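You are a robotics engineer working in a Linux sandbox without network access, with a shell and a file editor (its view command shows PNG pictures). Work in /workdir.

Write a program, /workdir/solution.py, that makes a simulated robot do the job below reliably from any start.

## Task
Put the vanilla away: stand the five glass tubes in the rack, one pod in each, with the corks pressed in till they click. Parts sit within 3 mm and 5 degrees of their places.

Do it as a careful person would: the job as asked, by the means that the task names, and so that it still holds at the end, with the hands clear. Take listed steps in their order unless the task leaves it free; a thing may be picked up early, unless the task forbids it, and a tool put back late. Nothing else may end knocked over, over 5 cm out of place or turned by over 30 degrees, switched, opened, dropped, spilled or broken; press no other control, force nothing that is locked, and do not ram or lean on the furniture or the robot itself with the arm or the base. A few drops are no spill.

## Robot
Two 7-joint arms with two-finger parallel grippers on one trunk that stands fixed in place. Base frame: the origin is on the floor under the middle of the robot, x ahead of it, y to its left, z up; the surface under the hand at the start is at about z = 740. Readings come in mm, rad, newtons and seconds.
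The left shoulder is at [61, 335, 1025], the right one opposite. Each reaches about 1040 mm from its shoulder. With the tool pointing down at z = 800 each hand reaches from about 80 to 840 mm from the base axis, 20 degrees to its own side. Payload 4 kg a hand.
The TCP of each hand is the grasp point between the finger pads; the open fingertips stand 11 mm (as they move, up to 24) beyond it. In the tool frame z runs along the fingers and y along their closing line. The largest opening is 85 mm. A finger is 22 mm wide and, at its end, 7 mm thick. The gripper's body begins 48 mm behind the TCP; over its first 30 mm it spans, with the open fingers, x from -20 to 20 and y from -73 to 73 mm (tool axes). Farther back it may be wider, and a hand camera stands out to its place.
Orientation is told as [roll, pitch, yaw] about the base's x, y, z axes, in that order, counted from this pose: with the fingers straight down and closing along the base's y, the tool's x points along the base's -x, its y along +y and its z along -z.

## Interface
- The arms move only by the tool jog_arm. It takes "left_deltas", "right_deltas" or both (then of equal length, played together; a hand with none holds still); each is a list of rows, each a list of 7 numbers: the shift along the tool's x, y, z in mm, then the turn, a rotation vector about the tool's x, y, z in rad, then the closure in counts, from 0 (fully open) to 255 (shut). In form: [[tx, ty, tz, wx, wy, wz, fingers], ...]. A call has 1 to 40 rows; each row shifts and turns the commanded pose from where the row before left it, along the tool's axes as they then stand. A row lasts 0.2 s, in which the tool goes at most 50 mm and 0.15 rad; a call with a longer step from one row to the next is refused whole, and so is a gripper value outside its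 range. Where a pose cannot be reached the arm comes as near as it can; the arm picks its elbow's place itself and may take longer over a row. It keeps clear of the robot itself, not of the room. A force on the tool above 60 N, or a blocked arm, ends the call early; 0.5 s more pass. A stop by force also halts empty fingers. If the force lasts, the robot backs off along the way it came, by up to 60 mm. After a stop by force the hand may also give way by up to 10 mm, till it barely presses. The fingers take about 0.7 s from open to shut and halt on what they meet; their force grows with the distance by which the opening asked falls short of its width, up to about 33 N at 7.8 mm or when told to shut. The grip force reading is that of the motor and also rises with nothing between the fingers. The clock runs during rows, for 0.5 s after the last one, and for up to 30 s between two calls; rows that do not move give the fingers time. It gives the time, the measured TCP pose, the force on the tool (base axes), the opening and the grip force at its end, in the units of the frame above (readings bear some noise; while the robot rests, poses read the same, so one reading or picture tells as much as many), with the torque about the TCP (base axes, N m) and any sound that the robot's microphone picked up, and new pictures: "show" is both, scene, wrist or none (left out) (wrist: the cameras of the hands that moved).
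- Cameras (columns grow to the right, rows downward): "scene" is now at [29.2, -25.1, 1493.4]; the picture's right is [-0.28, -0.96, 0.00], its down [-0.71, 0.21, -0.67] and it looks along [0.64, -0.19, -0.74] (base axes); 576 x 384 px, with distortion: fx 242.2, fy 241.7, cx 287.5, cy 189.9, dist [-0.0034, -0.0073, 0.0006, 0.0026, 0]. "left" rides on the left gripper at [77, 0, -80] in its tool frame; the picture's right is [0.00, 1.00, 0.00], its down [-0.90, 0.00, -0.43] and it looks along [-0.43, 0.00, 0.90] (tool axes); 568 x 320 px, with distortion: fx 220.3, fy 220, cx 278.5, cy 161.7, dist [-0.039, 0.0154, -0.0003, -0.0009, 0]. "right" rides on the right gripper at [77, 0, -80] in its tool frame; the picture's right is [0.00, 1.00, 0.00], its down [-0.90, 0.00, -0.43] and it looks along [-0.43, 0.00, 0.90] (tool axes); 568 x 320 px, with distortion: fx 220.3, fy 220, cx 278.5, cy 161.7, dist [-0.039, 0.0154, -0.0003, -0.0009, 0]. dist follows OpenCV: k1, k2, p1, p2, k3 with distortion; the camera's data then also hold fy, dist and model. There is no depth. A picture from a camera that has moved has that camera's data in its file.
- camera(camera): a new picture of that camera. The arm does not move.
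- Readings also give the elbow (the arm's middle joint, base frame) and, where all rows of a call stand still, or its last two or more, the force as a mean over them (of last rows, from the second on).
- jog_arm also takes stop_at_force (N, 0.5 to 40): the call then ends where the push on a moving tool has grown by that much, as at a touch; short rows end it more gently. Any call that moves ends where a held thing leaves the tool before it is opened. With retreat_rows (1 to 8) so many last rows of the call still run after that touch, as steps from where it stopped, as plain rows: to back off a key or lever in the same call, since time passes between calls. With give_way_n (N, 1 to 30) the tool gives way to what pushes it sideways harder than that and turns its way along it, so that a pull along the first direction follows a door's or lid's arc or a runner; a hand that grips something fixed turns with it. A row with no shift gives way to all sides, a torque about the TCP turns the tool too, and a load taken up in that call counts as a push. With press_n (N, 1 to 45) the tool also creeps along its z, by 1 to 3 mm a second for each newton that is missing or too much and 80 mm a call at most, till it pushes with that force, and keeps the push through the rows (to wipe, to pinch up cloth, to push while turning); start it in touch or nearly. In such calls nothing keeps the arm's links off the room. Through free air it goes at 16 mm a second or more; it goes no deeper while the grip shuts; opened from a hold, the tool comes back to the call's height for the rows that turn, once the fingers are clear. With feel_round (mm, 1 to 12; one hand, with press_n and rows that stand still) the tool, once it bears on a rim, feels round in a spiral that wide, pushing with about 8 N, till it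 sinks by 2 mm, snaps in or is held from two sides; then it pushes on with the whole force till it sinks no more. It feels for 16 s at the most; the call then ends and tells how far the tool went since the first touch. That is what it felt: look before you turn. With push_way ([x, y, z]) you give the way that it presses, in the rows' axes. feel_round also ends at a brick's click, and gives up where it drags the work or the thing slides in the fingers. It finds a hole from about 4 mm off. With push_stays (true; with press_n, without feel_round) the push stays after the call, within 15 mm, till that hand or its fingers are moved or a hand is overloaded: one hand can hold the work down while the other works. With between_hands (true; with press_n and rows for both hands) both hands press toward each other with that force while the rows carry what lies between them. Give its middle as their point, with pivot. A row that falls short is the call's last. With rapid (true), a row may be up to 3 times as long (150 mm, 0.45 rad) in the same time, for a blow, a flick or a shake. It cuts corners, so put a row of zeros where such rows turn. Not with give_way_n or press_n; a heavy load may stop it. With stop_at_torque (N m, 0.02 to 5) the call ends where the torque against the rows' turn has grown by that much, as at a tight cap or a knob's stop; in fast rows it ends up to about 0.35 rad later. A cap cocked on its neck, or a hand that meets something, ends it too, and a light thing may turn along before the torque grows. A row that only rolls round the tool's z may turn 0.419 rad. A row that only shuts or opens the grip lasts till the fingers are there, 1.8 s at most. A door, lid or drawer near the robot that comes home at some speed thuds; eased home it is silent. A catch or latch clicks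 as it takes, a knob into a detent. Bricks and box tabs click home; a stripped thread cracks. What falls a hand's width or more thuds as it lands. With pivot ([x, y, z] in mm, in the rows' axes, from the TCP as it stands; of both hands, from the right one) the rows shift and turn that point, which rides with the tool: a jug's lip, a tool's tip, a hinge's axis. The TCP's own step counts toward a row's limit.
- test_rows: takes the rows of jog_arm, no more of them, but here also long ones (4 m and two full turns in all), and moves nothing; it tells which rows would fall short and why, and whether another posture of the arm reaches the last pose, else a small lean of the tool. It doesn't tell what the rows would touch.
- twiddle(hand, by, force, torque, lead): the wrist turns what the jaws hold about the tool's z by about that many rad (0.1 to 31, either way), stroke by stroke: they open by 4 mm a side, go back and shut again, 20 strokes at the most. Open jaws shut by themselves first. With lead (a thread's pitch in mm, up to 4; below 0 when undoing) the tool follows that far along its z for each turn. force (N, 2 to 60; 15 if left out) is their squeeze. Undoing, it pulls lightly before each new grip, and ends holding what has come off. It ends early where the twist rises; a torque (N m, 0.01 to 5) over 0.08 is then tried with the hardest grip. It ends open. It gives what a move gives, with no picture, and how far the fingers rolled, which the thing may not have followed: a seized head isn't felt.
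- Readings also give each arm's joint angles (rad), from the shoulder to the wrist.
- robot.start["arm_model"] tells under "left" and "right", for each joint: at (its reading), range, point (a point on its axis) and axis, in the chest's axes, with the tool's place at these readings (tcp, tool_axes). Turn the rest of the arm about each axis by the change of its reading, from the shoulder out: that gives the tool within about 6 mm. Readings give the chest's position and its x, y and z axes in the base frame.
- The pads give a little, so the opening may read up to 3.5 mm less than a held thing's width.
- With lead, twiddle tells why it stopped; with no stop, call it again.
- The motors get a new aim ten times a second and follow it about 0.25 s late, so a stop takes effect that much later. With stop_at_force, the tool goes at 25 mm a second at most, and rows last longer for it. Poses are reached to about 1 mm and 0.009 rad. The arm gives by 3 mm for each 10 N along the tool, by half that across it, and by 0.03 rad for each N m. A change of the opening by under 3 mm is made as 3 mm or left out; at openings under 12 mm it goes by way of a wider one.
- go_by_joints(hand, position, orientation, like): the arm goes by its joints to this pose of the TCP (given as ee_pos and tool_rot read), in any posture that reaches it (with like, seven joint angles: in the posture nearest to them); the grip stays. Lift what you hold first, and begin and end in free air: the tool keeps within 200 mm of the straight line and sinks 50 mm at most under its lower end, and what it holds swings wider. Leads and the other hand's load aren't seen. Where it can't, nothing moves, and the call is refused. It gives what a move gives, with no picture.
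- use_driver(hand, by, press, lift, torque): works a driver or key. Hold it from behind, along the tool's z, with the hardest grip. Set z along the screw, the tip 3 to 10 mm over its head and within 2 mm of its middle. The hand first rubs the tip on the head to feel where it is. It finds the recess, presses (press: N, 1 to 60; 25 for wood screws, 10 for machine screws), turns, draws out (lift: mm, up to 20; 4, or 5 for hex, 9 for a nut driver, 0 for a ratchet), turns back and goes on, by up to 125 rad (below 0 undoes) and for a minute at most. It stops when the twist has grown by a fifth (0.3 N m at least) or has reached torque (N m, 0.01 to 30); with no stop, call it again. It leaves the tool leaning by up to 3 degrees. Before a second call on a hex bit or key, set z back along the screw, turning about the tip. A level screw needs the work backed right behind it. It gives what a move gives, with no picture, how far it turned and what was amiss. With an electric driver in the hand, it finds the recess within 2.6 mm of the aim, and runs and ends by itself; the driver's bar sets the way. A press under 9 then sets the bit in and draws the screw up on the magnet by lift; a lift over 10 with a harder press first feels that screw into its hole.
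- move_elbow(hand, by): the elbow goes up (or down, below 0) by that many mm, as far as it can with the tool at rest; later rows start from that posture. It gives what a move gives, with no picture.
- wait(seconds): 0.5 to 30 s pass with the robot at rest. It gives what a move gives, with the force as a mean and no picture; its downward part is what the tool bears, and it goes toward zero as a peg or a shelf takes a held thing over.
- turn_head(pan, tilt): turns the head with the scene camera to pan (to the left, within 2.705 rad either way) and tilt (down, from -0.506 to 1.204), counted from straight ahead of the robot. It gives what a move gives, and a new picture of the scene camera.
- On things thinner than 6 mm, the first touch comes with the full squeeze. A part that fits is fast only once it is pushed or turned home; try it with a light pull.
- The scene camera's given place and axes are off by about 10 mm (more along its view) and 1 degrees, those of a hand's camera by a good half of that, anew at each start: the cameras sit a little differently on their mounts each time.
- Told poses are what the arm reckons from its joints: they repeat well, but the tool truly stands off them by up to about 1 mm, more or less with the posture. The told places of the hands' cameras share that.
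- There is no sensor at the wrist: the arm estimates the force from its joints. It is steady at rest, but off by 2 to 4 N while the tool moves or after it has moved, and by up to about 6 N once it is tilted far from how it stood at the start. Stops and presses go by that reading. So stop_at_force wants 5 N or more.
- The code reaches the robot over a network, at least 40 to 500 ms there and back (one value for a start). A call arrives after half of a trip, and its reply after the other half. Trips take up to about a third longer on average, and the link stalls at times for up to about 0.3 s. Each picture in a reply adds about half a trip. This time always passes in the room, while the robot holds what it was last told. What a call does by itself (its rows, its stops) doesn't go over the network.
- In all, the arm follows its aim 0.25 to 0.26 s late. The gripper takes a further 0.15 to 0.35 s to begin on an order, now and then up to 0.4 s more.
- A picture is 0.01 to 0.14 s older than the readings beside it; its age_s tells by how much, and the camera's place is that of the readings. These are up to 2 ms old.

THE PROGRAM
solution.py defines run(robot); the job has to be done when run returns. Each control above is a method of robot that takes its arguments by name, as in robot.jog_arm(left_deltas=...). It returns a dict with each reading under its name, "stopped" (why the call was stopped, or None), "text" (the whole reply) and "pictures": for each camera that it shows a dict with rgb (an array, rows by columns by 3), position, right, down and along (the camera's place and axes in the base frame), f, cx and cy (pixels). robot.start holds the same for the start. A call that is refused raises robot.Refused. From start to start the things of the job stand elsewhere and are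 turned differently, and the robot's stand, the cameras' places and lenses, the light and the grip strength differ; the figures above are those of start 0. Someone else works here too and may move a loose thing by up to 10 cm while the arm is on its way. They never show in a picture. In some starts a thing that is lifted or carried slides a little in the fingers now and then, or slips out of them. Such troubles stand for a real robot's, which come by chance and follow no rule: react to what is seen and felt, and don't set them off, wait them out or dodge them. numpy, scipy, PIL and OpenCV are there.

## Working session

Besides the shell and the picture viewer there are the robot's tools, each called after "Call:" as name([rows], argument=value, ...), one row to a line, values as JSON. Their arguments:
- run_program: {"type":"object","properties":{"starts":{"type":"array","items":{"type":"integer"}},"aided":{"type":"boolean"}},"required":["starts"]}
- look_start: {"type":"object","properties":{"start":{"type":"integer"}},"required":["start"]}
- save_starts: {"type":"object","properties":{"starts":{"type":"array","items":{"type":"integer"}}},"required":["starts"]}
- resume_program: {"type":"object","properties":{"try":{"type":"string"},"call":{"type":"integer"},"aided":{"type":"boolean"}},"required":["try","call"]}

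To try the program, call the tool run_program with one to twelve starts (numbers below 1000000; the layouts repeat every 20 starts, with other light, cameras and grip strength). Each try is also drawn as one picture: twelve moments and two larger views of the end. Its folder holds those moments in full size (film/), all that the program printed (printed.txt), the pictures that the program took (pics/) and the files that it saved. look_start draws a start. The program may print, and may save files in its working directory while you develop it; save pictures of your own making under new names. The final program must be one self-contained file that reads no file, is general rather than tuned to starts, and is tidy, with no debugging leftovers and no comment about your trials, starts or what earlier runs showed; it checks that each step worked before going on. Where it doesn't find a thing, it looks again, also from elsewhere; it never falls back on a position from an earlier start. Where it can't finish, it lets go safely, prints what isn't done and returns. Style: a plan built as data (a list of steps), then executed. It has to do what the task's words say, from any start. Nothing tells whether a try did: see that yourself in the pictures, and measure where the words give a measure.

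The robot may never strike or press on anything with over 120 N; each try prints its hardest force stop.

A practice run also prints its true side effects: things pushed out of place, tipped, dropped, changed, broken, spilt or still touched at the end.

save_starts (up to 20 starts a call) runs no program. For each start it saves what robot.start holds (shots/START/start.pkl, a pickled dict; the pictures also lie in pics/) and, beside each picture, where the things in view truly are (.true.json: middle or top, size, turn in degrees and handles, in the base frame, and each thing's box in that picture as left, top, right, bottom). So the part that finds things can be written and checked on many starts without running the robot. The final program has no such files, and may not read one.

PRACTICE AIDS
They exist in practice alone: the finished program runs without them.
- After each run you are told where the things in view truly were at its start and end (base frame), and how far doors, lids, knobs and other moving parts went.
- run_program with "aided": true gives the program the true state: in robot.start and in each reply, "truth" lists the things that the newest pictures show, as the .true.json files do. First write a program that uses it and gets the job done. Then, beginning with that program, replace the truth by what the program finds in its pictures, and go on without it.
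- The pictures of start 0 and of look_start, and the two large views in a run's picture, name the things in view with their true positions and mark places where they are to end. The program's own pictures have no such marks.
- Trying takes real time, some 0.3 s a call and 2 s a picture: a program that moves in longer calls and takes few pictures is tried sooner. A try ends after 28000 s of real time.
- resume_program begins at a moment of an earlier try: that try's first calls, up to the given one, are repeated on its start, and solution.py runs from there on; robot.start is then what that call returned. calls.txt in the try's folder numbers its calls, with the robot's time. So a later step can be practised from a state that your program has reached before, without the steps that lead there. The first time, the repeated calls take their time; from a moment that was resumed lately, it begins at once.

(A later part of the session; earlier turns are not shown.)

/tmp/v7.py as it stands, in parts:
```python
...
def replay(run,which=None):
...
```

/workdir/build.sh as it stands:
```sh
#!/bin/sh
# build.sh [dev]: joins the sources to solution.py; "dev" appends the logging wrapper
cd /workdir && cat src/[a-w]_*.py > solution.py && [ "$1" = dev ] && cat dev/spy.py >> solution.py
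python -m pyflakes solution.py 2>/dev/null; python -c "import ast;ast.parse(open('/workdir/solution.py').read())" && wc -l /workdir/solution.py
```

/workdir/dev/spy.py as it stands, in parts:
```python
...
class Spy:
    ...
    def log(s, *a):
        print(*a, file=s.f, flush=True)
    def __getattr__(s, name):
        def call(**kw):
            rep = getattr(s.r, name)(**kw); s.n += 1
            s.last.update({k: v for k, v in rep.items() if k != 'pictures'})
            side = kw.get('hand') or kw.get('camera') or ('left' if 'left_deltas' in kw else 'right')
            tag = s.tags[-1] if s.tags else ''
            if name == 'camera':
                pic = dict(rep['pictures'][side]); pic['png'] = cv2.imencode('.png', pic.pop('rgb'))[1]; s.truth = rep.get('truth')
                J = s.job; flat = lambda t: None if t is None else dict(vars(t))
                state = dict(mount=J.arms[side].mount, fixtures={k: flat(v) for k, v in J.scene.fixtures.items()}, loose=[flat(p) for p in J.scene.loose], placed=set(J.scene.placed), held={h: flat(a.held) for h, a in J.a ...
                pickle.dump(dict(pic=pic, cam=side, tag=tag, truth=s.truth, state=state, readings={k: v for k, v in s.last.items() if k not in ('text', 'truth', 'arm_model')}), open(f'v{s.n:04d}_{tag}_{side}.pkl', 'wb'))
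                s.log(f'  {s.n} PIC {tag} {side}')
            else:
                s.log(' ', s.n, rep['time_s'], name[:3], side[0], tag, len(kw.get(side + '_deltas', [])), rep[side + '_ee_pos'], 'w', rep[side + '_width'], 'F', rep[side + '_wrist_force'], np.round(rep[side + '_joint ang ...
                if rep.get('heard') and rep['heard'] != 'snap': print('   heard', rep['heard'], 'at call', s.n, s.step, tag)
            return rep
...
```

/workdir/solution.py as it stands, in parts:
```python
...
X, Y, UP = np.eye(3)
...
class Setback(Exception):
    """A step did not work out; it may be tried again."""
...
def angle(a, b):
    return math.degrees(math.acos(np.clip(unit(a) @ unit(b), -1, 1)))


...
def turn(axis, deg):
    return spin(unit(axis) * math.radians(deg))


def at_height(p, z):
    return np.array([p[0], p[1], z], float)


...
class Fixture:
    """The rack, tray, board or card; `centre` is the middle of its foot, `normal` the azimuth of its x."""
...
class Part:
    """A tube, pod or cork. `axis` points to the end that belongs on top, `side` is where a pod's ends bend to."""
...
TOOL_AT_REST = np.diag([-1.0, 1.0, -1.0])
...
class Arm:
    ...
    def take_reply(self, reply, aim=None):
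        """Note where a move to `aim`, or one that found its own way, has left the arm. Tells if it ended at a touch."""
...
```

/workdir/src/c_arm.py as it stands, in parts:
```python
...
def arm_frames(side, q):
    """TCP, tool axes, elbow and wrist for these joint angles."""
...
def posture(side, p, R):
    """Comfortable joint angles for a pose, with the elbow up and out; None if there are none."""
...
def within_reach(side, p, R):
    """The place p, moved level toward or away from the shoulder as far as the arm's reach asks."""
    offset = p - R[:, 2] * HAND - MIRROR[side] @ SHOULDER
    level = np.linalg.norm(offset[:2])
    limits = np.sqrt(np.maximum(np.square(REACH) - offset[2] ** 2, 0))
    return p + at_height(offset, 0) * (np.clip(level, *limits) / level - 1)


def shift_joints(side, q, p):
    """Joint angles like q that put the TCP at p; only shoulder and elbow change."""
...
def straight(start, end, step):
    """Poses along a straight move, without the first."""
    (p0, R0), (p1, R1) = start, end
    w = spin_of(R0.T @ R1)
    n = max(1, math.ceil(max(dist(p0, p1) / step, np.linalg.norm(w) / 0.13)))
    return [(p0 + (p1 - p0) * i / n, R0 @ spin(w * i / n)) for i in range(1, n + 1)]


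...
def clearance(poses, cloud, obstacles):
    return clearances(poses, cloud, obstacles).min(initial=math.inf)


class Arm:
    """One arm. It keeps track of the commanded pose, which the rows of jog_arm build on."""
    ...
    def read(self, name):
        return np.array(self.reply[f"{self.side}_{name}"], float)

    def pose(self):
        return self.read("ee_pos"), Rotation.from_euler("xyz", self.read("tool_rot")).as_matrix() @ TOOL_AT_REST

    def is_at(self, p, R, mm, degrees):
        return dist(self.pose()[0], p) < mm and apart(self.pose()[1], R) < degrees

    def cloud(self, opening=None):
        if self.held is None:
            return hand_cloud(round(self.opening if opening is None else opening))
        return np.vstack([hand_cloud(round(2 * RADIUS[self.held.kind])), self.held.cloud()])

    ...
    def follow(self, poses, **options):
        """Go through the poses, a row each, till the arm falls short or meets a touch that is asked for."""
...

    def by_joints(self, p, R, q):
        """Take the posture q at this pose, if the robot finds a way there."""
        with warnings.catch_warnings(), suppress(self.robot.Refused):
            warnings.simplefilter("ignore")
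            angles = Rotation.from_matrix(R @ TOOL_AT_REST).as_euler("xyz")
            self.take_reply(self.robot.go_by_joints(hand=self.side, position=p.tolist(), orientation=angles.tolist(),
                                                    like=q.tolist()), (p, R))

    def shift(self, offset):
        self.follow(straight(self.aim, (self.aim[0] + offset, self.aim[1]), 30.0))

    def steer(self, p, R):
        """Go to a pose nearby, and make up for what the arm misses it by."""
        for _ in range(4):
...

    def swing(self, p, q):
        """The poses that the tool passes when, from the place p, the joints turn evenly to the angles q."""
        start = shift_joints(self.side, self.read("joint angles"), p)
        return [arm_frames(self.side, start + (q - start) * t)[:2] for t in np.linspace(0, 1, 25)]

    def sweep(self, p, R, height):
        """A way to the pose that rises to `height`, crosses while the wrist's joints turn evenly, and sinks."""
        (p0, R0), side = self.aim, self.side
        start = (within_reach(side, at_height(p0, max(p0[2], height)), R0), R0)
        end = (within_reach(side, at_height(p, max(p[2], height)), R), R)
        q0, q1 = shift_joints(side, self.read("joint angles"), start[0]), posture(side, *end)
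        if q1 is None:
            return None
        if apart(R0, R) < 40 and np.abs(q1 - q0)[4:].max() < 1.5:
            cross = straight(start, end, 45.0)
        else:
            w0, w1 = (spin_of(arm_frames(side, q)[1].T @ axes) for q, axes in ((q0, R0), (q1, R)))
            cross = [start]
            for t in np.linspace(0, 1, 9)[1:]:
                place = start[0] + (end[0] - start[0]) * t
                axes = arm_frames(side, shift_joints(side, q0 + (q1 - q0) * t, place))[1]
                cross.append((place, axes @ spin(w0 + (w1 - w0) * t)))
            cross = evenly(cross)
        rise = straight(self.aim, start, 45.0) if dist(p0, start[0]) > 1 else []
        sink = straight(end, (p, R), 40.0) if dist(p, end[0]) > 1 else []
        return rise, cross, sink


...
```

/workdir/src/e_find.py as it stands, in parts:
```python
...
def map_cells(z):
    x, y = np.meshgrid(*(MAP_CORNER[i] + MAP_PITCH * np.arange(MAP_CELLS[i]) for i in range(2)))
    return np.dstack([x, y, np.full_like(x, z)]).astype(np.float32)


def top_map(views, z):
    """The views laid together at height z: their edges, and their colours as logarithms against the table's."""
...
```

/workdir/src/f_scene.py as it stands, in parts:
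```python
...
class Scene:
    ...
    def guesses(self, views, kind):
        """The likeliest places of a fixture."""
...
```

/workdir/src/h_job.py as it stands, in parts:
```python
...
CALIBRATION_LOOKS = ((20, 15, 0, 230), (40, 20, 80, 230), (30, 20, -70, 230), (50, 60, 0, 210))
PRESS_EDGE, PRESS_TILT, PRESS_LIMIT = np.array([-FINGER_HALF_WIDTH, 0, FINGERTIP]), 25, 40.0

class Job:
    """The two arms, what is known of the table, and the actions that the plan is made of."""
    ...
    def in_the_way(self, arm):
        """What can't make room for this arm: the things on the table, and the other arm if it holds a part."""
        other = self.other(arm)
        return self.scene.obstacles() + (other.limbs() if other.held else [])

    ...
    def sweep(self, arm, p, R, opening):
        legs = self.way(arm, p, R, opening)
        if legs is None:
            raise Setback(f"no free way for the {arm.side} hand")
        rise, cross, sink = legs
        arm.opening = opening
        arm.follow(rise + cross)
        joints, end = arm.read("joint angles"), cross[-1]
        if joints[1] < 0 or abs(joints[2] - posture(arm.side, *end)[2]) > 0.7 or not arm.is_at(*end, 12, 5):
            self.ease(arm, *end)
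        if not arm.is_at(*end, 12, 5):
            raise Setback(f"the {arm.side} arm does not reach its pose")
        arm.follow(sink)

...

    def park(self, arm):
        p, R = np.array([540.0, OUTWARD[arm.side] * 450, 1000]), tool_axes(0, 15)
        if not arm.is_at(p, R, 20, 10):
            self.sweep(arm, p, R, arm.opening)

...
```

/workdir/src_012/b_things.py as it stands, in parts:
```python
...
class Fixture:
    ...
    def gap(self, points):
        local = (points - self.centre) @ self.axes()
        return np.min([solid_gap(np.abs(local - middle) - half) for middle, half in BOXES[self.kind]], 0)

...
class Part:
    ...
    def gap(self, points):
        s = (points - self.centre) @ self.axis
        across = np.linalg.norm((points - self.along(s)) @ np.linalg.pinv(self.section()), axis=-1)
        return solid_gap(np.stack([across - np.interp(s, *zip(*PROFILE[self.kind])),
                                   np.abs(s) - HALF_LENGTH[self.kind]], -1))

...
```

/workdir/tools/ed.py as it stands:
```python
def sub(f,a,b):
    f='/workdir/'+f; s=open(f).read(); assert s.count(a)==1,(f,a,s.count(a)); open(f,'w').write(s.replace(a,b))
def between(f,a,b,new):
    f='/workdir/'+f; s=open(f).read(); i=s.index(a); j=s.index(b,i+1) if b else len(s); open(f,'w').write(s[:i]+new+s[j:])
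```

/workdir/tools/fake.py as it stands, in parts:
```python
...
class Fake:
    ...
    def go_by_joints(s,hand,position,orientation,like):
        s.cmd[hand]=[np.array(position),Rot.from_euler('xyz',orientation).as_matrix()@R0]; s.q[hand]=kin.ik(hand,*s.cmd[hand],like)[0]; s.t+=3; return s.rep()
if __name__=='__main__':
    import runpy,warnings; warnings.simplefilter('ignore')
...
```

```bash
cd /workdir && cat > /tmp/e4.py <<'EOF'
exec(open('/workdir/tools/ed.py').read())
H,C,S='src/h_job.py','src/c_arm.py','src/f_scene.py'
between(C,'    def swing(self','    def sweep(self','''    def swing(self, p, R, q):
        """Stages (place, axes, joint angles) by which the joints turn evenly to q while the TCP stays at p."""
        start = self.read("joint angles")
        count = math.ceil(np.abs(q - start).max() / 1.2)
        stages = [shift_joints(self.side, start + (q - start) * i / count, p) for i in range(1, count)]
        return [(*arm_frames(self.side, stage)[:2], stage) for stage in stages] + [(p, R, q)]

    def is_awkward(self, p, R, droop):
        """Whether the arm has missed this pose, or holds it with the elbow far from a comfortable place."""
        joints, q = self.read("joint angles"), posture(self.side, p, R)
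        return not (self.is_at(p, R, 12, 5) and 0 < joints[1] < q[1] + droop and abs(joints[2] - q[2]) < 2 * droop)

''')
between(H,'''        joints, end = arm.read''','    def park','''        if arm.is_awkward(*cross[-1], 0.35):
            self.ease(arm, *cross[-1])
        if arm.is_awkward(*cross[-1], 0.6):
            raise Setback(f"the {arm.side} arm does not reach its pose with the elbow up")
        arm.follow(sink)

    def ease(self, arm, p, R):
        """Take a comfortable posture high over the pose, where the hand can swing freely, and come down again."""
        over, goal = (within_reach(arm.side, at_height(place, SWING_HEIGHT), axes) for place, axes in (arm.aim, (p, R)))
        q = posture(arm.side, goal, R)
        if q is None:
            return
        arm.shift(over - arm.aim[0])
        stages = arm.swing(goal, R, q)
        if clearance([(place - UP * 50, axes) for place, axes, _ in stages], arm.cloud(), self.in_the_way(arm)) > 10:
            for stage in stages:
                arm.by_joints(*stage)
        if arm.is_at(goal, R, 12, 5):
            arm.follow(straight(arm.aim, (p, R), 40.0))

''')
sub(H,'''PRESS_EDGE, PRESS_TILT''','''SWING_HEIGHT = 1110.0
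PRESS_EDGE, PRESS_TILT''')
sub('dev/spy.py','''            rep = getattr(s.r, name)(**kw); s.n += 1
''','''            try: rep = getattr(s.r, name)(**kw)
            except s.Refused as e: s.log('REFUSED', name, e, kw if name == 'go_by_joints' else ''); s.n += 1; raise
            s.n += 1
''')
EOF
python /tmp/e4.py; ./build.sh; cat >> solution.py <<'EOF'
np.set_printoptions(suppress=True,precision=2)
def run(robot):
    job=Job(robot); arm=job.arms['left']; arm.opening=0; p,R=arm.pose()
    arm.held=Part('tube',np.array([-25.,0,14]),np.array([1.,0,0]),np.array([0,1.,0]))
    job.scene.fixtures['rack']=Fixture('rack',np.array([550,49,740.]),-14)
    def show(t): print(t,arm.reply['time_s'],arm.read('ee_pos'),arm.read('joint angles'),arm.read('elbow'))
    bj=Arm.by_joints
    def b(s,*a): bj(s,*a); show('   joints %s %s'%(a[0],a[2]))
    Arm.by_joints=b
    show('start'); print(arm.is_awkward(p,R,.35)); job.ease(arm,p,R); show('eased'); print(arm.is_awkward(p,R,.35))
EOF
```

```text
1496 /workdir/solution.py
```

Call:
resume_program(try="015_start67", call=82)

```text
start 67: the program ran to its end; ended at 175 s after 3 calls; force stops 0; side effects: vanilla tube is still touched; picture: runs/017_start67/film.png
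truly, at the start (base frame, mm): tube rack middle [550.0, 49.0, 784.0], turned -104.0 degrees; glass tube middle [571.0, 473.0, 766.0], turned -94.0 degrees; whole vanilla pod middle [598.0, -150.0, 764.0], turned -90.0 degrees; glass tube middle [567.0, 417.0, 766.0], turned -94.0 degrees; whole vanilla pod middle [598.0, -198.0, 764.0], turned -90.0 degrees; glass tube middle [563.0, 361.0, 766.0], turned -94.0 degrees; whole vanilla pod middle [598.0, -246.0, 764.0], turned -90.0 degrees; glass tube middle [558.0, 305.0, 766.0], turned -94.0 degrees; whole vanilla pod middle [598.0, -294.0, 764.0], turned -90.0 degrees; glass tube middle [554.0, 250.0, 766.0], turned -94.0 degrees; whole vanilla pod middle [598.0, -342.0, 764.0], turned -90.0 degrees; cork stopper middle [433.0, -87.0, 753.0], turned -6.0 degrees; cork stopper middle [463.0, -413.0, 753.0], turned 157.0 degrees; cork stopper middle [417.0, 37.0, 753.0], turned -123.0 degrees; cork stopper middle [539.0, -409.0, 753.0], turned -27.0 degrees; cork stopper middle [386.0, -229.0, 753.0], turned 14.0 degrees
truly, at the end (base frame, mm): tube rack middle [550.0, 49.0, 784.0], turned -104.0 degrees; glass tube middle [571.0, 473.0, 766.0], turned -94.0 degrees; whole vanilla pod middle [598.0, -150.0, 764.0], turned -90.0 degrees; glass tube middle [529.0, -31.0, 1082.0], turned -165.0 degrees; whole vanilla pod middle [598.0, -198.0, 764.0], turned -90.0 degrees; glass tube middle [563.0, 361.0, 766.0], turned -94.0 degrees; whole vanilla pod middle [598.0, -246.0, 764.0], turned -90.0 degrees; glass tube middle [558.0, 305.0, 766.0], turned -94.0 degrees; whole vanilla pod middle [598.0, -294.0, 764.0], turned -90.0 degrees; glass tube middle [554.0, 250.0, 766.0], turned -94.0 degrees; whole vanilla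 pod middle [598.0, -342.0, 764.0], turned -90.0 degrees; cork stopper middle [433.0, -87.0, 753.0], turned -6.0 degrees; cork stopper middle [463.0, -413.0, 753.0], turned 157.0 degrees; cork stopper middle [417.0, 37.0, 753.0], turned -123.0 degrees; cork stopper middle [539.0, -409.0, 753.0], turned -27.0 degrees; cork stopper middle [386.0, -229.0, 753.0], turned 14.0 degrees
start 168.9 [ 518.5  -31.4 1020.9] [-0.47  1.86 -1.77  2.27  2.88  0.79 -1.08] [416.1 524.2 911. ]
True
   joints [ 518.5  -31.4 1110. ] [-0.64  0.66 -1.41  2.    1.65 -0.06 -0.5 ] 174.8 [ 518.2  -31.1 1109.4] [-0.6   0.68 -1.36  1.97  1.62 -0.08 -0.44] [ 267.7  484.1 1357.2]
   joints [ 518.5  -31.4 1110. ] [-0.35  0.65 -0.92  2.27  0.64 -0.93  0.17] 174.8 [ 518.2  -31.1 1109.4] [-0.6   0.68 -1.36  1.97  1.62 -0.08 -0.44] [ 267.7  484.1 1357.2]
eased 174.8 [ 518.2  -31.1 1109.4] [-0.6   0.68 -1.36  1.97  1.62 -0.08 -0.44] [ 267.7  484.1 1357.2]
True
```

```bash
cd /workdir && grep -h " go_ . lineup" runs/01[12]_*/log.txt | cut -c1-150 | head -8; grep -h -A1 " go_ . ease" runs/015_*/log.txt | grep -B1 lineup | grep go_ | cut -c1-150 | head; ./build.sh; cat >> solution.py <<'EOF'
np.set_printoptions(suppress=True,precision=2)
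def run(robot):
    arm=Arm(robot,'left'); arm.opening=0; p,R=arm.pose()
    def show(t): print(t,arm.reply['time_s'],arm.read('ee_pos'),arm.read('joint angles'),arm.read('elbow'),arm.read('tool_rot'))
    def go(place,R,q):
        angles = Rotation.from_matrix(R @ TOOL_AT_REST).as_euler("xyz")
        try:
            r=robot.go_by_joints(hand='left',position=place.tolist(),orientation=angles.tolist(),**({} if q is None else dict(like=q.tolist()))); arm.take_reply(r,(place,R)); show('went'); return True
        except robot.Refused as e: print('refused',place,angles,q,e)
    arm.shift(UP*90); p=arm.aim[0]; show('up'); q=posture('left',p,R)
    go(*arm.swing(p,R,q)[0])
    for tilt in (0,0.5,3,10,25):
        R2=R@turn(Y,-tilt); print(tilt,angle(R2[:,2],-UP))
        if go(p,R2,posture('left',p,R2)): break
    go(p,R,None)
    go(p,R,q)
EOF
```

```text
  521 813.2 go_ r lineup 0 [551.8, 50.1, 999.4] w 26.3 F [0.1, 0.5, -1.6] [0.59, 0.75, -0.73, 1.86, -1.25, -1.37, 0.82]  
  648 1086.2 go_ r lineup 0 [531.5, 0.4, 999.5] w 26.4 F [-0.4, 0.2, 0.7] [0.43, 0.68, -0.84, 2.1, -1.15, -1.36, 0.73]  
  466 772.2 go_ l ease 0 [539.7, 450.0, 999.9] w 0.0 F [-0.1, 0.9, 1.3] [-0.97, 0.5, -1.01, 1.65, 0.48, 0.99, -0.15]  
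  565 941.3 go_ l ease 0 [540.3, 449.9, 999.6] w 10.5 F [-0.5, -1.6, -0.5] [-0.96, 0.5, -1.02, 1.64, 0.49, 0.99, -0.16]  
  493 805.6 go_ r ease 0 [551.9, 1.8, 999.7] w 26.8 F [-3.6, -1.1, -0.6] [0.49, 0.7, -0.77, 2.0, -1.22, -1.36, 0.75]  
  489 705.8 go_ l ease 0 [540.2, 449.8, 999.9] w 9.1 F [1.8, 0.7, -1.9] [-0.96, 0.5, -1.01, 1.64, 0.48, 0.99, -0.16]  
  431 681.5 go_ l ease 0 [540.1, 450.1, 999.9] w 9.2 F [-0.6, 1.5, -3.7] [-0.96, 0.5, -1.01, 1.65, 0.49, 0.99, -0.16]  
  532 824.1 go_ r ease 0 [531.4, 0.8, 1000.3] w 26.5 F [-0.1, 3.4, -1.5] [0.44, 0.67, -0.83, 2.1, 1.99, 1.35, 0.73]  
1496 /workdir/solution.py
```

Call:
resume_program(try="015_start67", call=82)

```text
start 67: the program ran to its end; ended at 182 s after 8 calls; force stops 0; side effects: vanilla tube is still touched; picture: runs/018_start67/film.png
truly, at the start (base frame, mm): tube rack middle [550.0, 49.0, 784.0], turned -104.0 degrees; glass tube middle [571.0, 473.0, 766.0], turned -94.0 degrees; whole vanilla pod middle [598.0, -150.0, 764.0], turned -90.0 degrees; glass tube middle [567.0, 417.0, 766.0], turned -94.0 degrees; whole vanilla pod middle [598.0, -198.0, 764.0], turned -90.0 degrees; glass tube middle [563.0, 361.0, 766.0], turned -94.0 degrees; whole vanilla pod middle [598.0, -246.0, 764.0], turned -90.0 degrees; glass tube middle [558.0, 305.0, 766.0], turned -94.0 degrees; whole vanilla pod middle [598.0, -294.0, 764.0], turned -90.0 degrees; glass tube middle [554.0, 250.0, 766.0], turned -94.0 degrees; whole vanilla pod middle [598.0, -342.0, 764.0], turned -90.0 degrees; cork stopper middle [433.0, -87.0, 753.0], turned -6.0 degrees; cork stopper middle [463.0, -413.0, 753.0], turned 157.0 degrees; cork stopper middle [417.0, 37.0, 753.0], turned -123.0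 degrees; cork stopper middle [539.0, -409.0, 753.0], turned -27.0 degrees; cork stopper middle [386.0, -229.0, 753.0], turned 14.0 degrees
truly, at the end (base frame, mm): tube rack middle [550.0, 49.0, 784.0], turned -104.0 degrees; glass tube middle [571.0, 473.0, 766.0], turned -94.0 degrees; whole vanilla pod middle [598.0, -150.0, 764.0], turned -90.0 degrees; glass tube middle [525.0, -44.0, 1085.0], turned -150.0 degrees; whole vanilla pod middle [598.0, -198.0, 764.0], turned -90.0 degrees; glass tube middle [563.0, 361.0, 766.0], turned -94.0 degrees; whole vanilla pod middle [598.0, -246.0, 764.0], turned -90.0 degrees; glass tube middle [558.0, 305.0, 766.0], turned -94.0 degrees; whole vanilla pod middle [598.0, -294.0, 764.0], turned -90.0 degrees; glass tube middle [554.0, 250.0, 766.0], turned -94.0 degrees; whole vanilla pod middle [598.0, -342.0, 764.0], turned -90.0 degrees; cork stopper middle [433.0, -87.0, 753.0], turned -6.0 degrees; cork stopper middle [463.0, -413.0, 753.0], turned 157.0 degrees; cork stopper middle [417.0, 37.0, 753.0], turned -123.0 degrees; cork stopper middle [539.0, -409.0, 753.0], turned -27.0 degrees; cork stopper middle [386.0, -229.0, 753.0], turned 14.0 degrees
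up 170.3 [ 519.   -31.8 1110.9] [-0.45  1.61 -1.91  2.24  2.67  0.82 -1.17] [ 433.   524.9 1016.1] [0.66 1.57 2.77]
went 175.0 [ 518.8  -30.8 1110.6] [-0.59  0.66 -1.35  1.97  1.7  -0.08 -0.54] [ 263.7  480.1 1361.2] [-0.77  1.01  1.16]
0 90.00796125884014
refused [ 518.5  -31.4 1110.9] [-2.32  1.57 -0.21] [-0.35  0.65 -0.92  2.27  0.64 -0.93  0.17] it found no way there; nothing moved
0.5 89.50796126438419
refused [ 518.5  -31.4 1110.9] [-0.02  1.56  2.09] [-0.35  0.65 -0.93  2.26  0.64 -0.92  0.16] it found no way there; nothing moved
3 87.00796129213377
refused [ 518.5  -31.4 1110.9] [-0.    1.52  2.1 ] [-0.38  0.62 -0.97  2.25  0.63 -0.83  0.13] it found no way there; nothing moved
10 80.00796137085526
went 179.2 [ 518.7  -31.6 1110.5] [-0.45  0.58 -1.06  2.17  0.63 -0.59  0.07] [ 260.   435.1 1380. ] [-0.02  1.39  2.1 ]
went 180.9 [ 518.2  -31.4 1110.5] [-0.36  0.7  -0.95  2.24  0.63 -0.91  0.21] [ 308.   433.1 1348.8] [ 1.77  1.57 -2.41]
went 181.9 [ 518.2  -31.6 1111. ] [-0.34  0.68 -0.9   2.24  0.65 -0.93  0.17] [ 302.  423. 1356.] [ 1.31  1.57 -2.87]
```

```bash
cd /workdir && cat > /tmp/v25.py <<'EOF'
exec(open('/workdir/tools/lib.py').read())
a=np.array([-0.59,0.66,-1.35,1.97,1.7,-0.08,-0.54])
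for b in ([-0.35,0.65,-0.92,2.27,0.64,-0.93,0.17],[-0.38,0.62,-0.97,2.25,0.63,-0.83,0.13],[-0.45,0.58,-1.06,2.17,0.63,-0.59,0.07]):
    P=np.array([arm_frames('left',a+(b-a)*t)[0] for t in np.linspace(0,1,21)]); print('sink %.0f wander %.0f'%(min(P[0,2],P[-1,2])-P[:,2].min(),np.linalg.norm(P-P[0],axis=1).max()))
EOF
python /tmp/v25.py; sed -i 's|np.abs(q - start).max() / 1.2|np.abs(q - start).max() / 0.6|' src/c_arm.py; ./build.sh; cat >> solution.py <<'EOF'
np.set_printoptions(suppress=True,precision=2)
def run(robot):
    job=Job(robot); arm=job.arms['left']; arm.opening=0; p,R=arm.pose()
    arm.held=Part('tube',np.array([-25.,0,14]),np.array([1.,0,0]),np.array([0,1.,0]))
    job.scene.fixtures['rack']=Fixture('rack',np.array([550,49,740.]),-14)
    def show(t): print(t,arm.reply['time_s'],arm.read('ee_pos'),arm.read('joint angles'),arm.read('elbow'))
    bj=Arm.by_joints
    def b(s,*a): bj(s,*a); show('   joints %s %s'%(a[0],a[2]))
    Arm.by_joints=b
    show('start'); print(arm.is_awkward(p,R,.35)); job.ease(arm,p,R); show('eased'); print(arm.is_awkward(p,R,.35))
    arm.shift(-UP*65); show('down')
EOF
```

```text
sink 13 wander 76
sink 11 wander 69
sink 8 wander 42
1496 /workdir/solution.py
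```

Call:
resume_program(try="015_start67", call=82)

```text
start 67: the program ran to its end; ended at 175 s after 6 calls; force stops 0; side effects: vanilla tube is still touched; picture: runs/019_start67/film.png
truly, at the start (base frame, mm): tube rack middle [550.0, 49.0, 784.0], turned -104.0 degrees; glass tube middle [571.0, 473.0, 766.0], turned -94.0 degrees; whole vanilla pod middle [598.0, -150.0, 764.0], turned -90.0 degrees; glass tube middle [567.0, 417.0, 766.0], turned -94.0 degrees; whole vanilla pod middle [598.0, -198.0, 764.0], turned -90.0 degrees; glass tube middle [563.0, 361.0, 766.0], turned -94.0 degrees; whole vanilla pod middle [598.0, -246.0, 764.0], turned -90.0 degrees; glass tube middle [558.0, 305.0, 766.0], turned -94.0 degrees; whole vanilla pod middle [598.0, -294.0, 764.0], turned -90.0 degrees; glass tube middle [554.0, 250.0, 766.0], turned -94.0 degrees; whole vanilla pod middle [598.0, -342.0, 764.0], turned -90.0 degrees; cork stopper middle [433.0, -87.0, 753.0], turned -6.0 degrees; cork stopper middle [463.0, -413.0, 753.0], turned 157.0 degrees; cork stopper middle [417.0, 37.0, 753.0], turned -123.0 degrees; cork stopper middle [539.0, -409.0, 753.0], turned -27.0 degrees; cork stopper middle [386.0, -229.0, 753.0], turned 14.0 degrees
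truly, at the end (base frame, mm): tube rack middle [550.0, 49.0, 784.0], turned -104.0 degrees; glass tube middle [571.0, 473.0, 766.0], turned -94.0 degrees; whole vanilla pod middle [598.0, -150.0, 764.0], turned -90.0 degrees; glass tube middle [534.0, -28.0, 1020.0], turned -161.0 degrees; whole vanilla pod middle [598.0, -198.0, 764.0], turned -90.0 degrees; glass tube middle [563.0, 361.0, 766.0], turned -94.0 degrees; whole vanilla pod middle [598.0, -246.0, 764.0], turned -90.0 degrees; glass tube middle [558.0, 305.0, 766.0], turned -94.0 degrees; whole vanilla pod middle [598.0, -294.0, 764.0], turned -90.0 degrees; glass tube middle [554.0, 250.0, 766.0], turned -94.0 degrees; whole vanilla pod middle [598.0, -342.0, 764.0], turned -90.0 degrees; cork stopper middle [433.0, -87.0, 753.0], turned -6.0 degrees; cork stopper middle [463.0, -413.0, 753.0], turned 157.0 degrees; cork stopper middle [417.0, 37.0, 753.0], turned -123.0 degrees; cork stopper middle [539.0, -409.0, 753.0], turned -27.0 degrees; cork stopper middle [386.0, -229.0, 753.0], turned 14.0 degrees
start 168.9 [ 518.5  -31.4 1020.9] [-0.47  1.86 -1.77  2.27  2.88  0.79 -1.08] [416.1 524.2 911. ]
True
   joints [ 518.5   -31.39 1110.  ] [-0.62  0.84 -1.66  2.09  2.16  0.38 -0.84] 172.8 [ 518.4  -31.6 1109.8] [-0.57  0.91 -1.65  2.06  2.15  0.43 -0.78] [ 327.7  518.1 1289.2]
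   joints [ 518.5  -31.4 1110. ] [-0.63  0.65 -1.41  2.    1.65 -0.06 -0.5 ] 172.8 [ 518.4  -31.6 1109.8] [-0.57  0.91 -1.65  2.06  2.15  0.43 -0.78] [ 327.7  518.1 1289.2]
   joints [ 518.49  -31.4  1109.99] [-0.57  0.71 -1.16  2.08  1.15 -0.5  -0.17] 172.8 [ 518.4  -31.6 1109.8] [-0.57  0.91 -1.65  2.06  2.15  0.43 -0.78] [ 327.7  518.1 1289.2]
   joints [ 518.5  -31.4 1110. ] [-0.35  0.65 -0.92  2.27  0.64 -0.93  0.17] 172.8 [ 518.4  -31.6 1109.8] [-0.57  0.91 -1.65  2.06  2.15  0.43 -0.78] [ 327.7  518.1 1289.2]
eased 172.8 [ 518.4  -31.6 1109.8] [-0.57  0.91 -1.65  2.06  2.15  0.43 -0.78] [ 327.7  518.1 1289.2]
True
down 175.1 [ 519.4  -30.2 1045.6] [-0.51  1.11 -1.61  2.15  2.4   0.59 -0.84] [ 381.1  523.1 1216. ]
```

```bash
cd /workdir && ./build.sh; cat >> solution.py <<'EOF'
np.set_printoptions(suppress=True,precision=2)
def run(robot):
    arm=Arm(robot,'left'); arm.opening=0; p,R=arm.pose()
    def show(t): print(t,arm.reply['time_s'],arm.read('ee_pos'),arm.read('joint angles'),arm.read('elbow'),arm.read('tool_rot'))
    def go(tag,place,R,q):
        angles = Rotation.from_matrix(R @ TOOL_AT_REST).as_euler("xyz")
        try:
            r=robot.go_by_joints(hand='left',position=place.tolist(),orientation=angles.tolist(),**({} if q is None else dict(like=q.tolist()))); arm.take_reply(r,(place,R)); show(tag+' went'); return True
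        except robot.Refused as e: print(tag,'refused',place,angles,q,e)
    arm.shift(at_height(p,1110)-p); p=arm.aim[0]; show('up'); q=posture('left',p,R)
    S=arm.swing(p,R,q)
    for i,(a,B,c) in enumerate(S):
        print('stage',i,'tilt',angle(B[:,0],UP))
        go('plain',a,B,c) or go('again',a,B,c) or go('+2x',a+2*X,B,c) or go('+20z',a+20*UP,B,c) or go('-20z',a-20*UP,B,c) or go('+40y',a+40*Y,B,c) or go('nolike',a,B,None)
    print(arm.reply['right_ee_pos'],arm.reply['right_elbow'])
EOF
```

```text
1496 /workdir/solution.py
```

Call:
resume_program(try="015_start67", call=82)

```text
start 67: the program ran to its end; ended at 181 s after 7 calls; force stops 0; side effects: vanilla tube is still touched; picture: runs/020_start67/film.png
truly, at the start (base frame, mm): tube rack middle [550.0, 49.0, 784.0], turned -104.0 degrees; glass tube middle [571.0, 473.0, 766.0], turned -94.0 degrees; whole vanilla pod middle [598.0, -150.0, 764.0], turned -90.0 degrees; glass tube middle [567.0, 417.0, 766.0], turned -94.0 degrees; whole vanilla pod middle [598.0, -198.0, 764.0], turned -90.0 degrees; glass tube middle [563.0, 361.0, 766.0], turned -94.0 degrees; whole vanilla pod middle [598.0, -246.0, 764.0], turned -90.0 degrees; glass tube middle [558.0, 305.0, 766.0], turned -94.0 degrees; whole vanilla pod middle [598.0, -294.0, 764.0], turned -90.0 degrees; glass tube middle [554.0, 250.0, 766.0], turned -94.0 degrees; whole vanilla pod middle [598.0, -342.0, 764.0], turned -90.0 degrees; cork stopper middle [433.0, -87.0, 753.0], turned -6.0 degrees; cork stopper middle [463.0, -413.0, 753.0], turned 157.0 degrees; cork stopper middle [417.0, 37.0, 753.0], turned -123.0 degrees; cork stopper middle [539.0, -409.0, 753.0], turned -27.0 degrees; cork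 stopper middle [386.0, -229.0, 753.0], turned 14.0 degrees
truly, at the end (base frame, mm): tube rack middle [550.0, 49.0, 784.0], turned -104.0 degrees; glass tube middle [571.0, 473.0, 766.0], turned -94.0 degrees; whole vanilla pod middle [598.0, -150.0, 764.0], turned -90.0 degrees; glass tube middle [526.0, -44.0, 1084.0], turned -150.0 degrees; whole vanilla pod middle [598.0, -198.0, 764.0], turned -90.0 degrees; glass tube middle [563.0, 361.0, 766.0], turned -94.0 degrees; whole vanilla pod middle [598.0, -246.0, 764.0], turned -90.0 degrees; glass tube middle [558.0, 305.0, 766.0], turned -94.0 degrees; whole vanilla pod middle [598.0, -294.0, 764.0], turned -90.0 degrees; glass tube middle [554.0, 250.0, 766.0], turned -94.0 degrees; whole vanilla pod middle [598.0, -342.0, 764.0], turned -90.0 degrees; cork stopper middle [433.0, -87.0, 753.0], turned -6.0 degrees; cork stopper middle [463.0, -413.0, 753.0], turned 157.0 degrees; cork stopper middle [417.0, 37.0, 753.0], turned -123.0 degrees; cork stopper middle [539.0, -409.0, 753.0], turned -27.0 degrees; cork stopper middle [386.0, -229.0, 753.0], turned 14.0 degrees
up 170.2 [ 519.2  -31.9 1110.1] [-0.45  1.61 -1.91  2.24  2.67  0.82 -1.17] [ 433.   524.9 1016.1] [0.65 1.57 2.75]
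stage 0 tilt 37.67649332612969
plain went 172.8 [ 518.4  -31.1 1109.5] [-0.58  0.91 -1.65  2.07  2.17  0.42 -0.79] [ 328.7  519.1 1288.2] [-0.96  0.92  1.07]
stage 1 tilt 31.935720423659816
plain refused [ 518.5  -31.4 1110. ] [-0.76  1.01  1.15] [-0.64  0.66 -1.41  2.    1.65 -0.06 -0.5 ] it found no way there; nothing moved
again refused [ 518.5  -31.4 1110. ] [-0.76  1.01  1.15] [-0.64  0.66 -1.41  2.    1.65 -0.06 -0.5 ] it found no way there; nothing moved
+2x went 176.3 [ 520.3  -31.2 1110.3] [-0.58  0.64 -1.32  1.97  1.64 -0.12 -0.48] [ 261.   475.1 1365. ] [-0.77  1.02  1.16]
stage 2 tilt 10.178516600598655
plain went 178.5 [ 518.   -31.3 1110.1] [-0.55  0.74 -1.15  2.05  1.16 -0.49 -0.15] [ 295.   485.1 1337.8] [-0.49  1.4   1.43]
stage 3 tilt 0.011669615020111442
plain went 180.8 [ 518.6  -31.7 1109.6] [-0.34  0.68 -0.9   2.24  0.66 -0.92  0.17] [ 304.   424.2 1355. ] [-1.06  1.57  1.04]
[539.5, -449.7, 999.8] [171.0, -554.9, 1363.0]
```

```bash
cd /workdir && ./build.sh; cat >> solution.py <<'EOF'
np.set_printoptions(suppress=True,precision=2)
def run(robot):
    arm=Arm(robot,'left'); arm.opening=0; p,R=arm.pose()
    def go(place,R,q):
        angles = Rotation.from_matrix(R @ TOOL_AT_REST).as_euler("xyz"); t=arm.reply['time_s']; d=np.abs(q-arm.read('joint angles')).max(); e=place-arm.pose()[0]
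        try:
            r=robot.go_by_joints(hand='left',position=place.tolist(),orientation=angles.tolist(),like=q.tolist()); arm.take_reply(r,(place,R)); return 'ok(%.1f,%.1fs)'%(d,r['time_s']-t)
        except robot.Refused: return 'NO(%.1f,%s)'%(d,e)
    arm.shift(at_height(p,1110)-p); p=arm.aim[0]; q=posture('left',p,R)
    S=arm.swing(p,R,q)
    for name,d in (('same',0*X),('z20',UP*20),('x20',X*20),('z3',UP*3)):
        print(name,*[go(S[i][0]+d*(k%2),*S[i][1:]) for k,i in enumerate((0,1,2,3,2,1,0,1,3,1,3,0))])
EOF
```

```text
1496 /workdir/solution.py
```

Call:
resume_program(try="015_start67", call=82)

```text
start 67: the program ran to its end; ended at 266 s after 49 calls; force stops 0; side effects: vanilla tube is still touched; picture: runs/021_start67/film.png
truly, at the start (base frame, mm): tube rack middle [550.0, 49.0, 784.0], turned -104.0 degrees; glass tube middle [571.0, 473.0, 766.0], turned -94.0 degrees; whole vanilla pod middle [598.0, -150.0, 764.0], turned -90.0 degrees; glass tube middle [567.0, 417.0, 766.0], turned -94.0 degrees; whole vanilla pod middle [598.0, -198.0, 764.0], turned -90.0 degrees; glass tube middle [563.0, 361.0, 766.0], turned -94.0 degrees; whole vanilla pod middle [598.0, -246.0, 764.0], turned -90.0 degrees; glass tube middle [558.0, 305.0, 766.0], turned -94.0 degrees; whole vanilla pod middle [598.0, -294.0, 764.0], turned -90.0 degrees; glass tube middle [554.0, 250.0, 766.0], turned -94.0 degrees; whole vanilla pod middle [598.0, -342.0, 764.0], turned -90.0 degrees; cork stopper middle [433.0, -87.0, 753.0], turned -6.0 degrees; cork stopper middle [463.0, -413.0, 753.0], turned 157.0 degrees; cork stopper middle [417.0, 37.0, 753.0], turned -123.0 degrees; cork stopper middle [539.0, -409.0, 753.0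], turned -27.0 degrees; cork stopper middle [386.0, -229.0, 753.0], turned 14.0 degrees
truly, at the end (base frame, mm): tube rack middle [550.0, 49.0, 784.0], turned -104.0 degrees; glass tube middle [571.0, 473.0, 766.0], turned -94.0 degrees; whole vanilla pod middle [598.0, -150.0, 764.0], turned -90.0 degrees; glass tube middle [526.0, -44.0, 1084.0], turned -157.0 degrees; whole vanilla pod middle [598.0, -198.0, 764.0], turned -90.0 degrees; glass tube middle [563.0, 361.0, 766.0], turned -94.0 degrees; whole vanilla pod middle [598.0, -246.0, 764.0], turned -90.0 degrees; glass tube middle [558.0, 305.0, 766.0], turned -94.0 degrees; whole vanilla pod middle [598.0, -294.0, 764.0], turned -90.0 degrees; glass tube middle [554.0, 250.0, 766.0], turned -94.0 degrees; whole vanilla pod middle [598.0, -342.0, 764.0], turned -90.0 degrees; cork stopper middle [433.0, -87.0, 753.0], turned -6.0 degrees; cork stopper middle [463.0, -413.0, 753.0], turned 157.0 degrees; cork stopper middle [417.0, 37.0, 753.0], turned -123.0 degrees; cork stopper middle [539.0, -409.0, 753.0], turned -27.0 degrees; cork stopper middle [386.0, -229.0, 753.0], turned 14.0 degrees
same ok(0.8,2.6s) NO(0.5,[ 0.1 -0.3  0.5]) NO(1.0,[ 0.09 -0.3   0.49]) NO(1.5,[ 0.1 -0.3  0.5]) NO(1.0,[ 0.09 -0.3   0.49]) NO(0.5,[ 0.1 -0.3  0.5]) ok(0.1,1.4s) NO(0.5,[ 0.3 -0.1  0.6]) NO(1.5,[ 0.3 -0.1  0.6]) NO(0.5,[ 0.3 -0.1  0.6]) NO(1.5,[ 0.3 -0.1  0.6]) ok(0.1,1.3s)
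z20 ok(0.1,0.8s) ok(0.5,3.2s) ok(0.7,2.6s) ok(0.5,2.3s) ok(0.5,2.2s) ok(0.5,2.6s) ok(0.7,3.3s) ok(0.5,3.1s) ok(1.1,4.1s) ok(1.0,4.0s) ok(1.1,4.0s) NO(1.5,[-0.   0.1 20.1])
x20 NO(1.5,[-0.   0.1  0.1]) ok(1.0,4.3s) ok(0.6,2.5s) ok(0.5,2.1s) ok(0.4,2.1s) ok(0.5,2.6s) ok(0.6,3.1s) ok(0.5,3.0s) ok(1.1,4.1s) ok(1.0,4.0s) ok(1.1,4.0s) NO(1.5,[19.5  0.2  0.2])
z3 NO(1.5,[-0.5  0.2  0.2]) ok(1.0,4.3s) ok(0.5,2.3s) ok(0.5,2.2s) ok(0.5,2.3s) ok(0.5,2.3s) NO(0.5,[-0.3  0.2 -2.8]) ok(0.1,1.0s) ok(1.1,3.9s) ok(1.0,4.0s) ok(1.1,4.0s) NO(1.5,[-0.3  0.4  3.5])
```

```bash
cd /workdir && cat > /tmp/e5.py <<'EOF'
exec(open('/workdir/tools/ed.py').read())
H,C,S='src/h_job.py','src/c_arm.py','src/f_scene.py'
between(C,'    def by_joints(self','    def shift(self','''    def by_joints(self, p, R, q):
        """Take the posture q at this pose, or a little higher if the robot finds no way there."""
        with warnings.catch_warnings():
            warnings.simplefilter("ignore")  # a level tool has no unique roll and yaw
            angles = Rotation.from_matrix(R @ TOOL_AT_REST).as_euler("xyz").tolist()
        for place in (p + UP * z for z in (0, 7, 14, 21, 28)):
            with suppress(self.robot.Refused):
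                reply = self.robot.go_by_joints(hand=self.side, position=place.tolist(), orientation=angles,
                                                like=q.tolist())
                self.take_reply(reply, (place, R))
                break

''')
sub(H,'if arm.is_at(goal, R, 12, 5):','if arm.is_at(goal, R, 35, 5):')
EOF
python /tmp/e5.py; cat > /tmp/v26.py <<'EOF'
exec(open('/tmp/v7.py').read().split("if __name__")[0])
for run in sys.argv[1:]:
    for i,V,sc,T in replay(run,(0,1)):
        e,t=top_map(V,750); cells=map_cells(745)
        s=f'{run} {i}'
        for kind in ('board','tray'):
            F=sc.fixtures[kind]; inside=F.gap(cells)<-4; m=np.median(t[inside],0)
            s+=f' | {kind} {F.centre[:2].round()} light {m.mean():.2f} red {m[0]-m[1]:.2f} blue {m[2]-m[1]:.2f}'
            pr=proposals; log=[]
            def proposals(*a):
                r=pr(*a); log.extend(r); return r
            sc.guesses(V,kind); proposals=pr
            s+=' '+' '.join('%.2f@%d'%(m,g.centre[1]) for m,g in log)
        print(s,flush=True)
EOF
python /tmp/v26.py $(ls runs | grep 015_) > /tmp/a.txt & python /tmp/v26.py $(ls runs | grep 012_) > /tmp/b.txt; wait; cat /tmp/a.txt /tmp/b.txt; grep -h "STOCK tray" runs/01[125]_*/log.txt | awk '{gsub(/\[/,"");print int($4/100)*100}' | sort -n | uniq -c
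```

```text
015_start61 0 | board [ 566. -284.] light -0.12 red -0.45 blue 0.24 0.42@-284 0.24@-248 0.22@-326 | tray [556. 325.] light -0.54 red -0.08 blue 0.22 0.38@326 0.38@-274 0.35@470
015_start61 1 | board [ 566. -283.] light 0.00 red -0.45 blue 0.24 0.50@-284 0.28@-254 0.27@-314 | tray [558. 324.] light -0.60 red -0.04 blue 0.20 0.41@-274 0.40@324 0.34@-450
015_start64 0 | board [ 630. -246.] light -0.10 red -0.44 blue 0.23 0.40@-246 0.23@-216 0.21@-276 | tray [608. 370.] light -0.59 red -0.05 blue 0.20 0.39@-234 0.37@372 0.33@518
015_start65 0 | board [ 658. -246.] light -0.20 red -0.44 blue 0.24 0.35@-246 0.21@-246 0.20@-246 | tray [685. 371.] light -0.50 red -0.06 blue 0.22 0.43@370 0.36@-240 0.35@-240
015_start66 0 | board [ 599. -334.] light -0.08 red -0.45 blue 0.25 0.39@-334 0.21@-302 0.21@-368 | tray [604. 266.] light -0.50 red -0.06 blue 0.21 0.39@-326 0.37@268 0.34@-328
015_start67 0 | board [ 558. -245.] light -0.09 red -0.43 blue 0.24 0.42@-244 0.24@-668 0.22@-208 | tray [563. 361.] light -0.51 red -0.05 blue 0.22 0.39@-238 0.35@360 0.34@518
015_start67 1 | board [ 558. -245.] light -0.09 red -0.44 blue 0.24 0.38@-246 0.24@-668 0.23@-246 | tray [ 533. -237.] light -0.09 red -0.41 blue 0.24 0.40@-238 0.34@-238 0.32@-402
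015_start71 0 | board [ 590. -291.] light -0.12 red -0.42 blue 0.25 0.40@-290 0.23@-256 0.22@-332 | tray [566. 325.] light -0.52 red -0.05 blue 0.22 0.40@326 0.36@-298 0.35@470
015_start71 1 | board [ 590. -291.] light -0.02 red -0.44 blue 0.25 0.52@-290 0.29@-258 0.29@-320 | tray [567. 324.] light -0.59 red -0.01 blue 0.21 0.48@-284 0.42@324 0.35@-282
015_start72 0 | board [ 586. -358.] light -0.13 red -0.42 blue 0.25 0.38@-358 0.21@-506 0.20@-326 | tray [595. 277.] light -0.51 red -0.06 blue 0.20 0.40@278 0.36@-356 0.35@-500
015_start73 0 | board [ 609. -295.] light -0.16 red -0.45 blue 0.24 0.39@-294 0.21@-260 0.21@-718 | tray [641. 314.] light -0.52 red -0.06 blue 0.21 0.40@-290 0.36@314 0.32@470
015_start74 0 | board [ 632. -185.] light -0.11 red -0.44 blue 0.25 0.41@-186 0.23@-154 0.22@-224 | tray [ 607. -192.] light -0.08 red -0.39 blue 0.24 0.44@426 0.37@-192 0.35@-626
015_start74 1 | board [ 633. -185.] light -0.10 red -0.44 blue 0.24 0.39@-186 0.23@-620 0.21@-180 | tray [ 608. -177.] light -0.08 red -0.39 blue 0.24 0.48@426 0.36@-176 0.34@-626
015_start77 0 | board [ 558. -346.] light -0.08 red -0.42 blue 0.23 0.40@-346 0.22@-346 0.21@-314 | tray [593. 267.] light -0.55 red -0.04 blue 0.20 0.41@-340 0.37@268 0.35@422
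015_start77 1 | board [ 558. -346.] light 0.04 red -0.43 blue 0.23 0.50@-346 0.26@-346 0.25@-314 | tray [ 534. -339.] light 0.05 red -0.42 blue 0.23 0.48@-340 0.43@268 0.35@422
015_start78 0 | board [ 608. -246.] light -0.18 red -0.43 blue 0.23 0.39@-246 0.22@-668 0.20@-208 | tray [644. 377.] light -0.52 red -0.09 blue 0.21 0.44@378 0.39@-240 0.35@-674
015_start79 0 | board [ 560. -395.] light -0.09 red -0.47 blue 0.26 0.39@-394 0.21@-394 0.20@-432 | tray [549. 205.] light -0.55 red -0.05 blue 0.20 0.40@-388 0.35@374 0.35@204
012_start42 0 | board [ 623. -258.] light -0.12 red -0.44 blue 0.24 0.39@-258 0.23@-668 0.22@-668 | tray [635. 360.] light -0.54 red -0.06 blue 0.22 0.38@360 0.37@-252 0.37@-674
012_start43 0 | board [ 641. -338.] light -0.07 red -0.44 blue 0.22 0.38@-338 0.21@-306 0.21@430 | tray [608. 267.] light -0.56 red -0.04 blue 0.20 0.41@268 0.38@-332 0.36@-500
012_start43 1 | board [ 641. -338.] light 0.01 red -0.44 blue 0.22 0.46@-338 0.24@-332 0.24@-308 | tray [609. 267.] light -0.64 red -0.01 blue 0.18 0.45@266 0.40@-332 0.35@-500
012_start44 0 | board [ 631. -245.] light -0.13 red -0.44 blue 0.24 0.38@-246 0.23@-668 0.22@-216 | tray [607. 370.] light -0.52 red -0.05 blue 0.19 0.39@-234 0.36@370 0.34@-402
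012_start45 0 | board [ 658. -245.] light -0.16 red -0.44 blue 0.23 0.34@-244 0.24@-668 0.21@-244 | tray [684. 372.] light -0.57 red -0.07 blue 0.22 0.48@372 0.35@-238 0.35@-402
012_start45 1 | board [ 658. -245.] light -0.07 red -0.45 blue 0.22 0.48@-244 0.30@-244 0.27@-244 | tray [685. 372.] light -0.66 red -0.01 blue 0.18 0.52@372 0.39@-238 0.37@-238
012_start46 0 | board [ 599. -334.] light -0.11 red -0.44 blue 0.24 0.40@-334 0.22@-370 0.22@-302 | tray [605. 266.] light -0.52 red -0.07 blue 0.21 0.39@266 0.39@-326 0.34@-328
012_start47 0 | board [ 558. -246.] light -0.15 red -0.45 blue 0.24 0.43@-246 0.24@-668 0.23@-668 | tray [563. 361.] light -0.54 red -0.07 blue 0.21 0.43@362 0.39@-240 0.34@-402
012_start48 0 | board [ 587. -352.] light -0.08 red -0.45 blue 0.24 0.38@-352 0.22@-346 0.21@-390 | tray [596. 270.] light -0.52 red -0.06 blue 0.20 0.42@270 0.35@-358 0.34@422
012_start48 1 | board [ 587. -352.] light 0.01 red -0.45 blue 0.23 0.50@-352 0.27@-354 0.27@-382 | tray [ 564. -343.] light 0.02 red -0.45 blue 0.23 0.48@270 0.46@-342 0.35@422
012_start49 0 | board [ 608. -296.] light -0.15 red -0.45 blue 0.25 0.37@-296 0.21@-718 0.21@-262 | tray [644. 325.] light -0.53 red -0.07 blue 0.21 0.41@326 0.41@-290 0.35@-290
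012_start52 0 | board [ 587. -358.] light -0.10 red -0.42 blue 0.25 0.37@-358 0.20@-328 0.19@-386 | tray [597. 277.] light -0.52 red -0.05 blue 0.19 0.46@278 0.36@-356 0.35@422
012_start56 0 | board [ 677. -240.] light -0.23 red -0.44 blue 0.23 0.39@-240 0.23@-668 0.21@526 | tray [674. 367.] light -0.56 red -0.07 blue 0.22 0.43@368 0.34@-232 0.33@-234
012_start56 1 | board [ 677. -240.] light -0.09 red -0.46 blue 0.24 0.49@-240 0.25@-244 0.24@-242 | tray [674. 367.] light -0.65 red -0.01 blue 0.19 0.50@366 0.35@-232 0.34@-234
012_start57 0 | board [ 558. -345.] light -0.16 red -0.44 blue 0.25 0.39@-346 0.20@-312 0.20@-346 | tray [591. 267.] light -0.53 red -0.06 blue 0.21 0.38@-340 0.35@422 0.33@268
012_start57 1 | board [ 558. -345.] light -0.14 red -0.44 blue 0.25 0.40@-346 0.22@-346 0.21@-86 | tray [591. 267.] light -0.57 red -0.03 blue 0.18 0.41@-340 0.38@268 0.33@-340
012_start59 0 | board [ 558. -395.] light -0.13 red -0.43 blue 0.25 0.39@-394 0.21@-362 0.20@-432 | tray [548. 205.] light -0.49 red -0.04 blue 0.22 0.39@206 0.38@-388 0.34@-548
012_start59 1 | board [ 558. -395.] light -0.04 red -0.43 blue 0.25 0.46@-394 0.25@-394 0.25@-394 | tray [550. 205.] light -0.57 red 0.00 blue 0.20 0.42@-388 0.40@206 0.35@374
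      2 -300
      2 -200
     23 -100
     21 200
     26 300
      2 400
```

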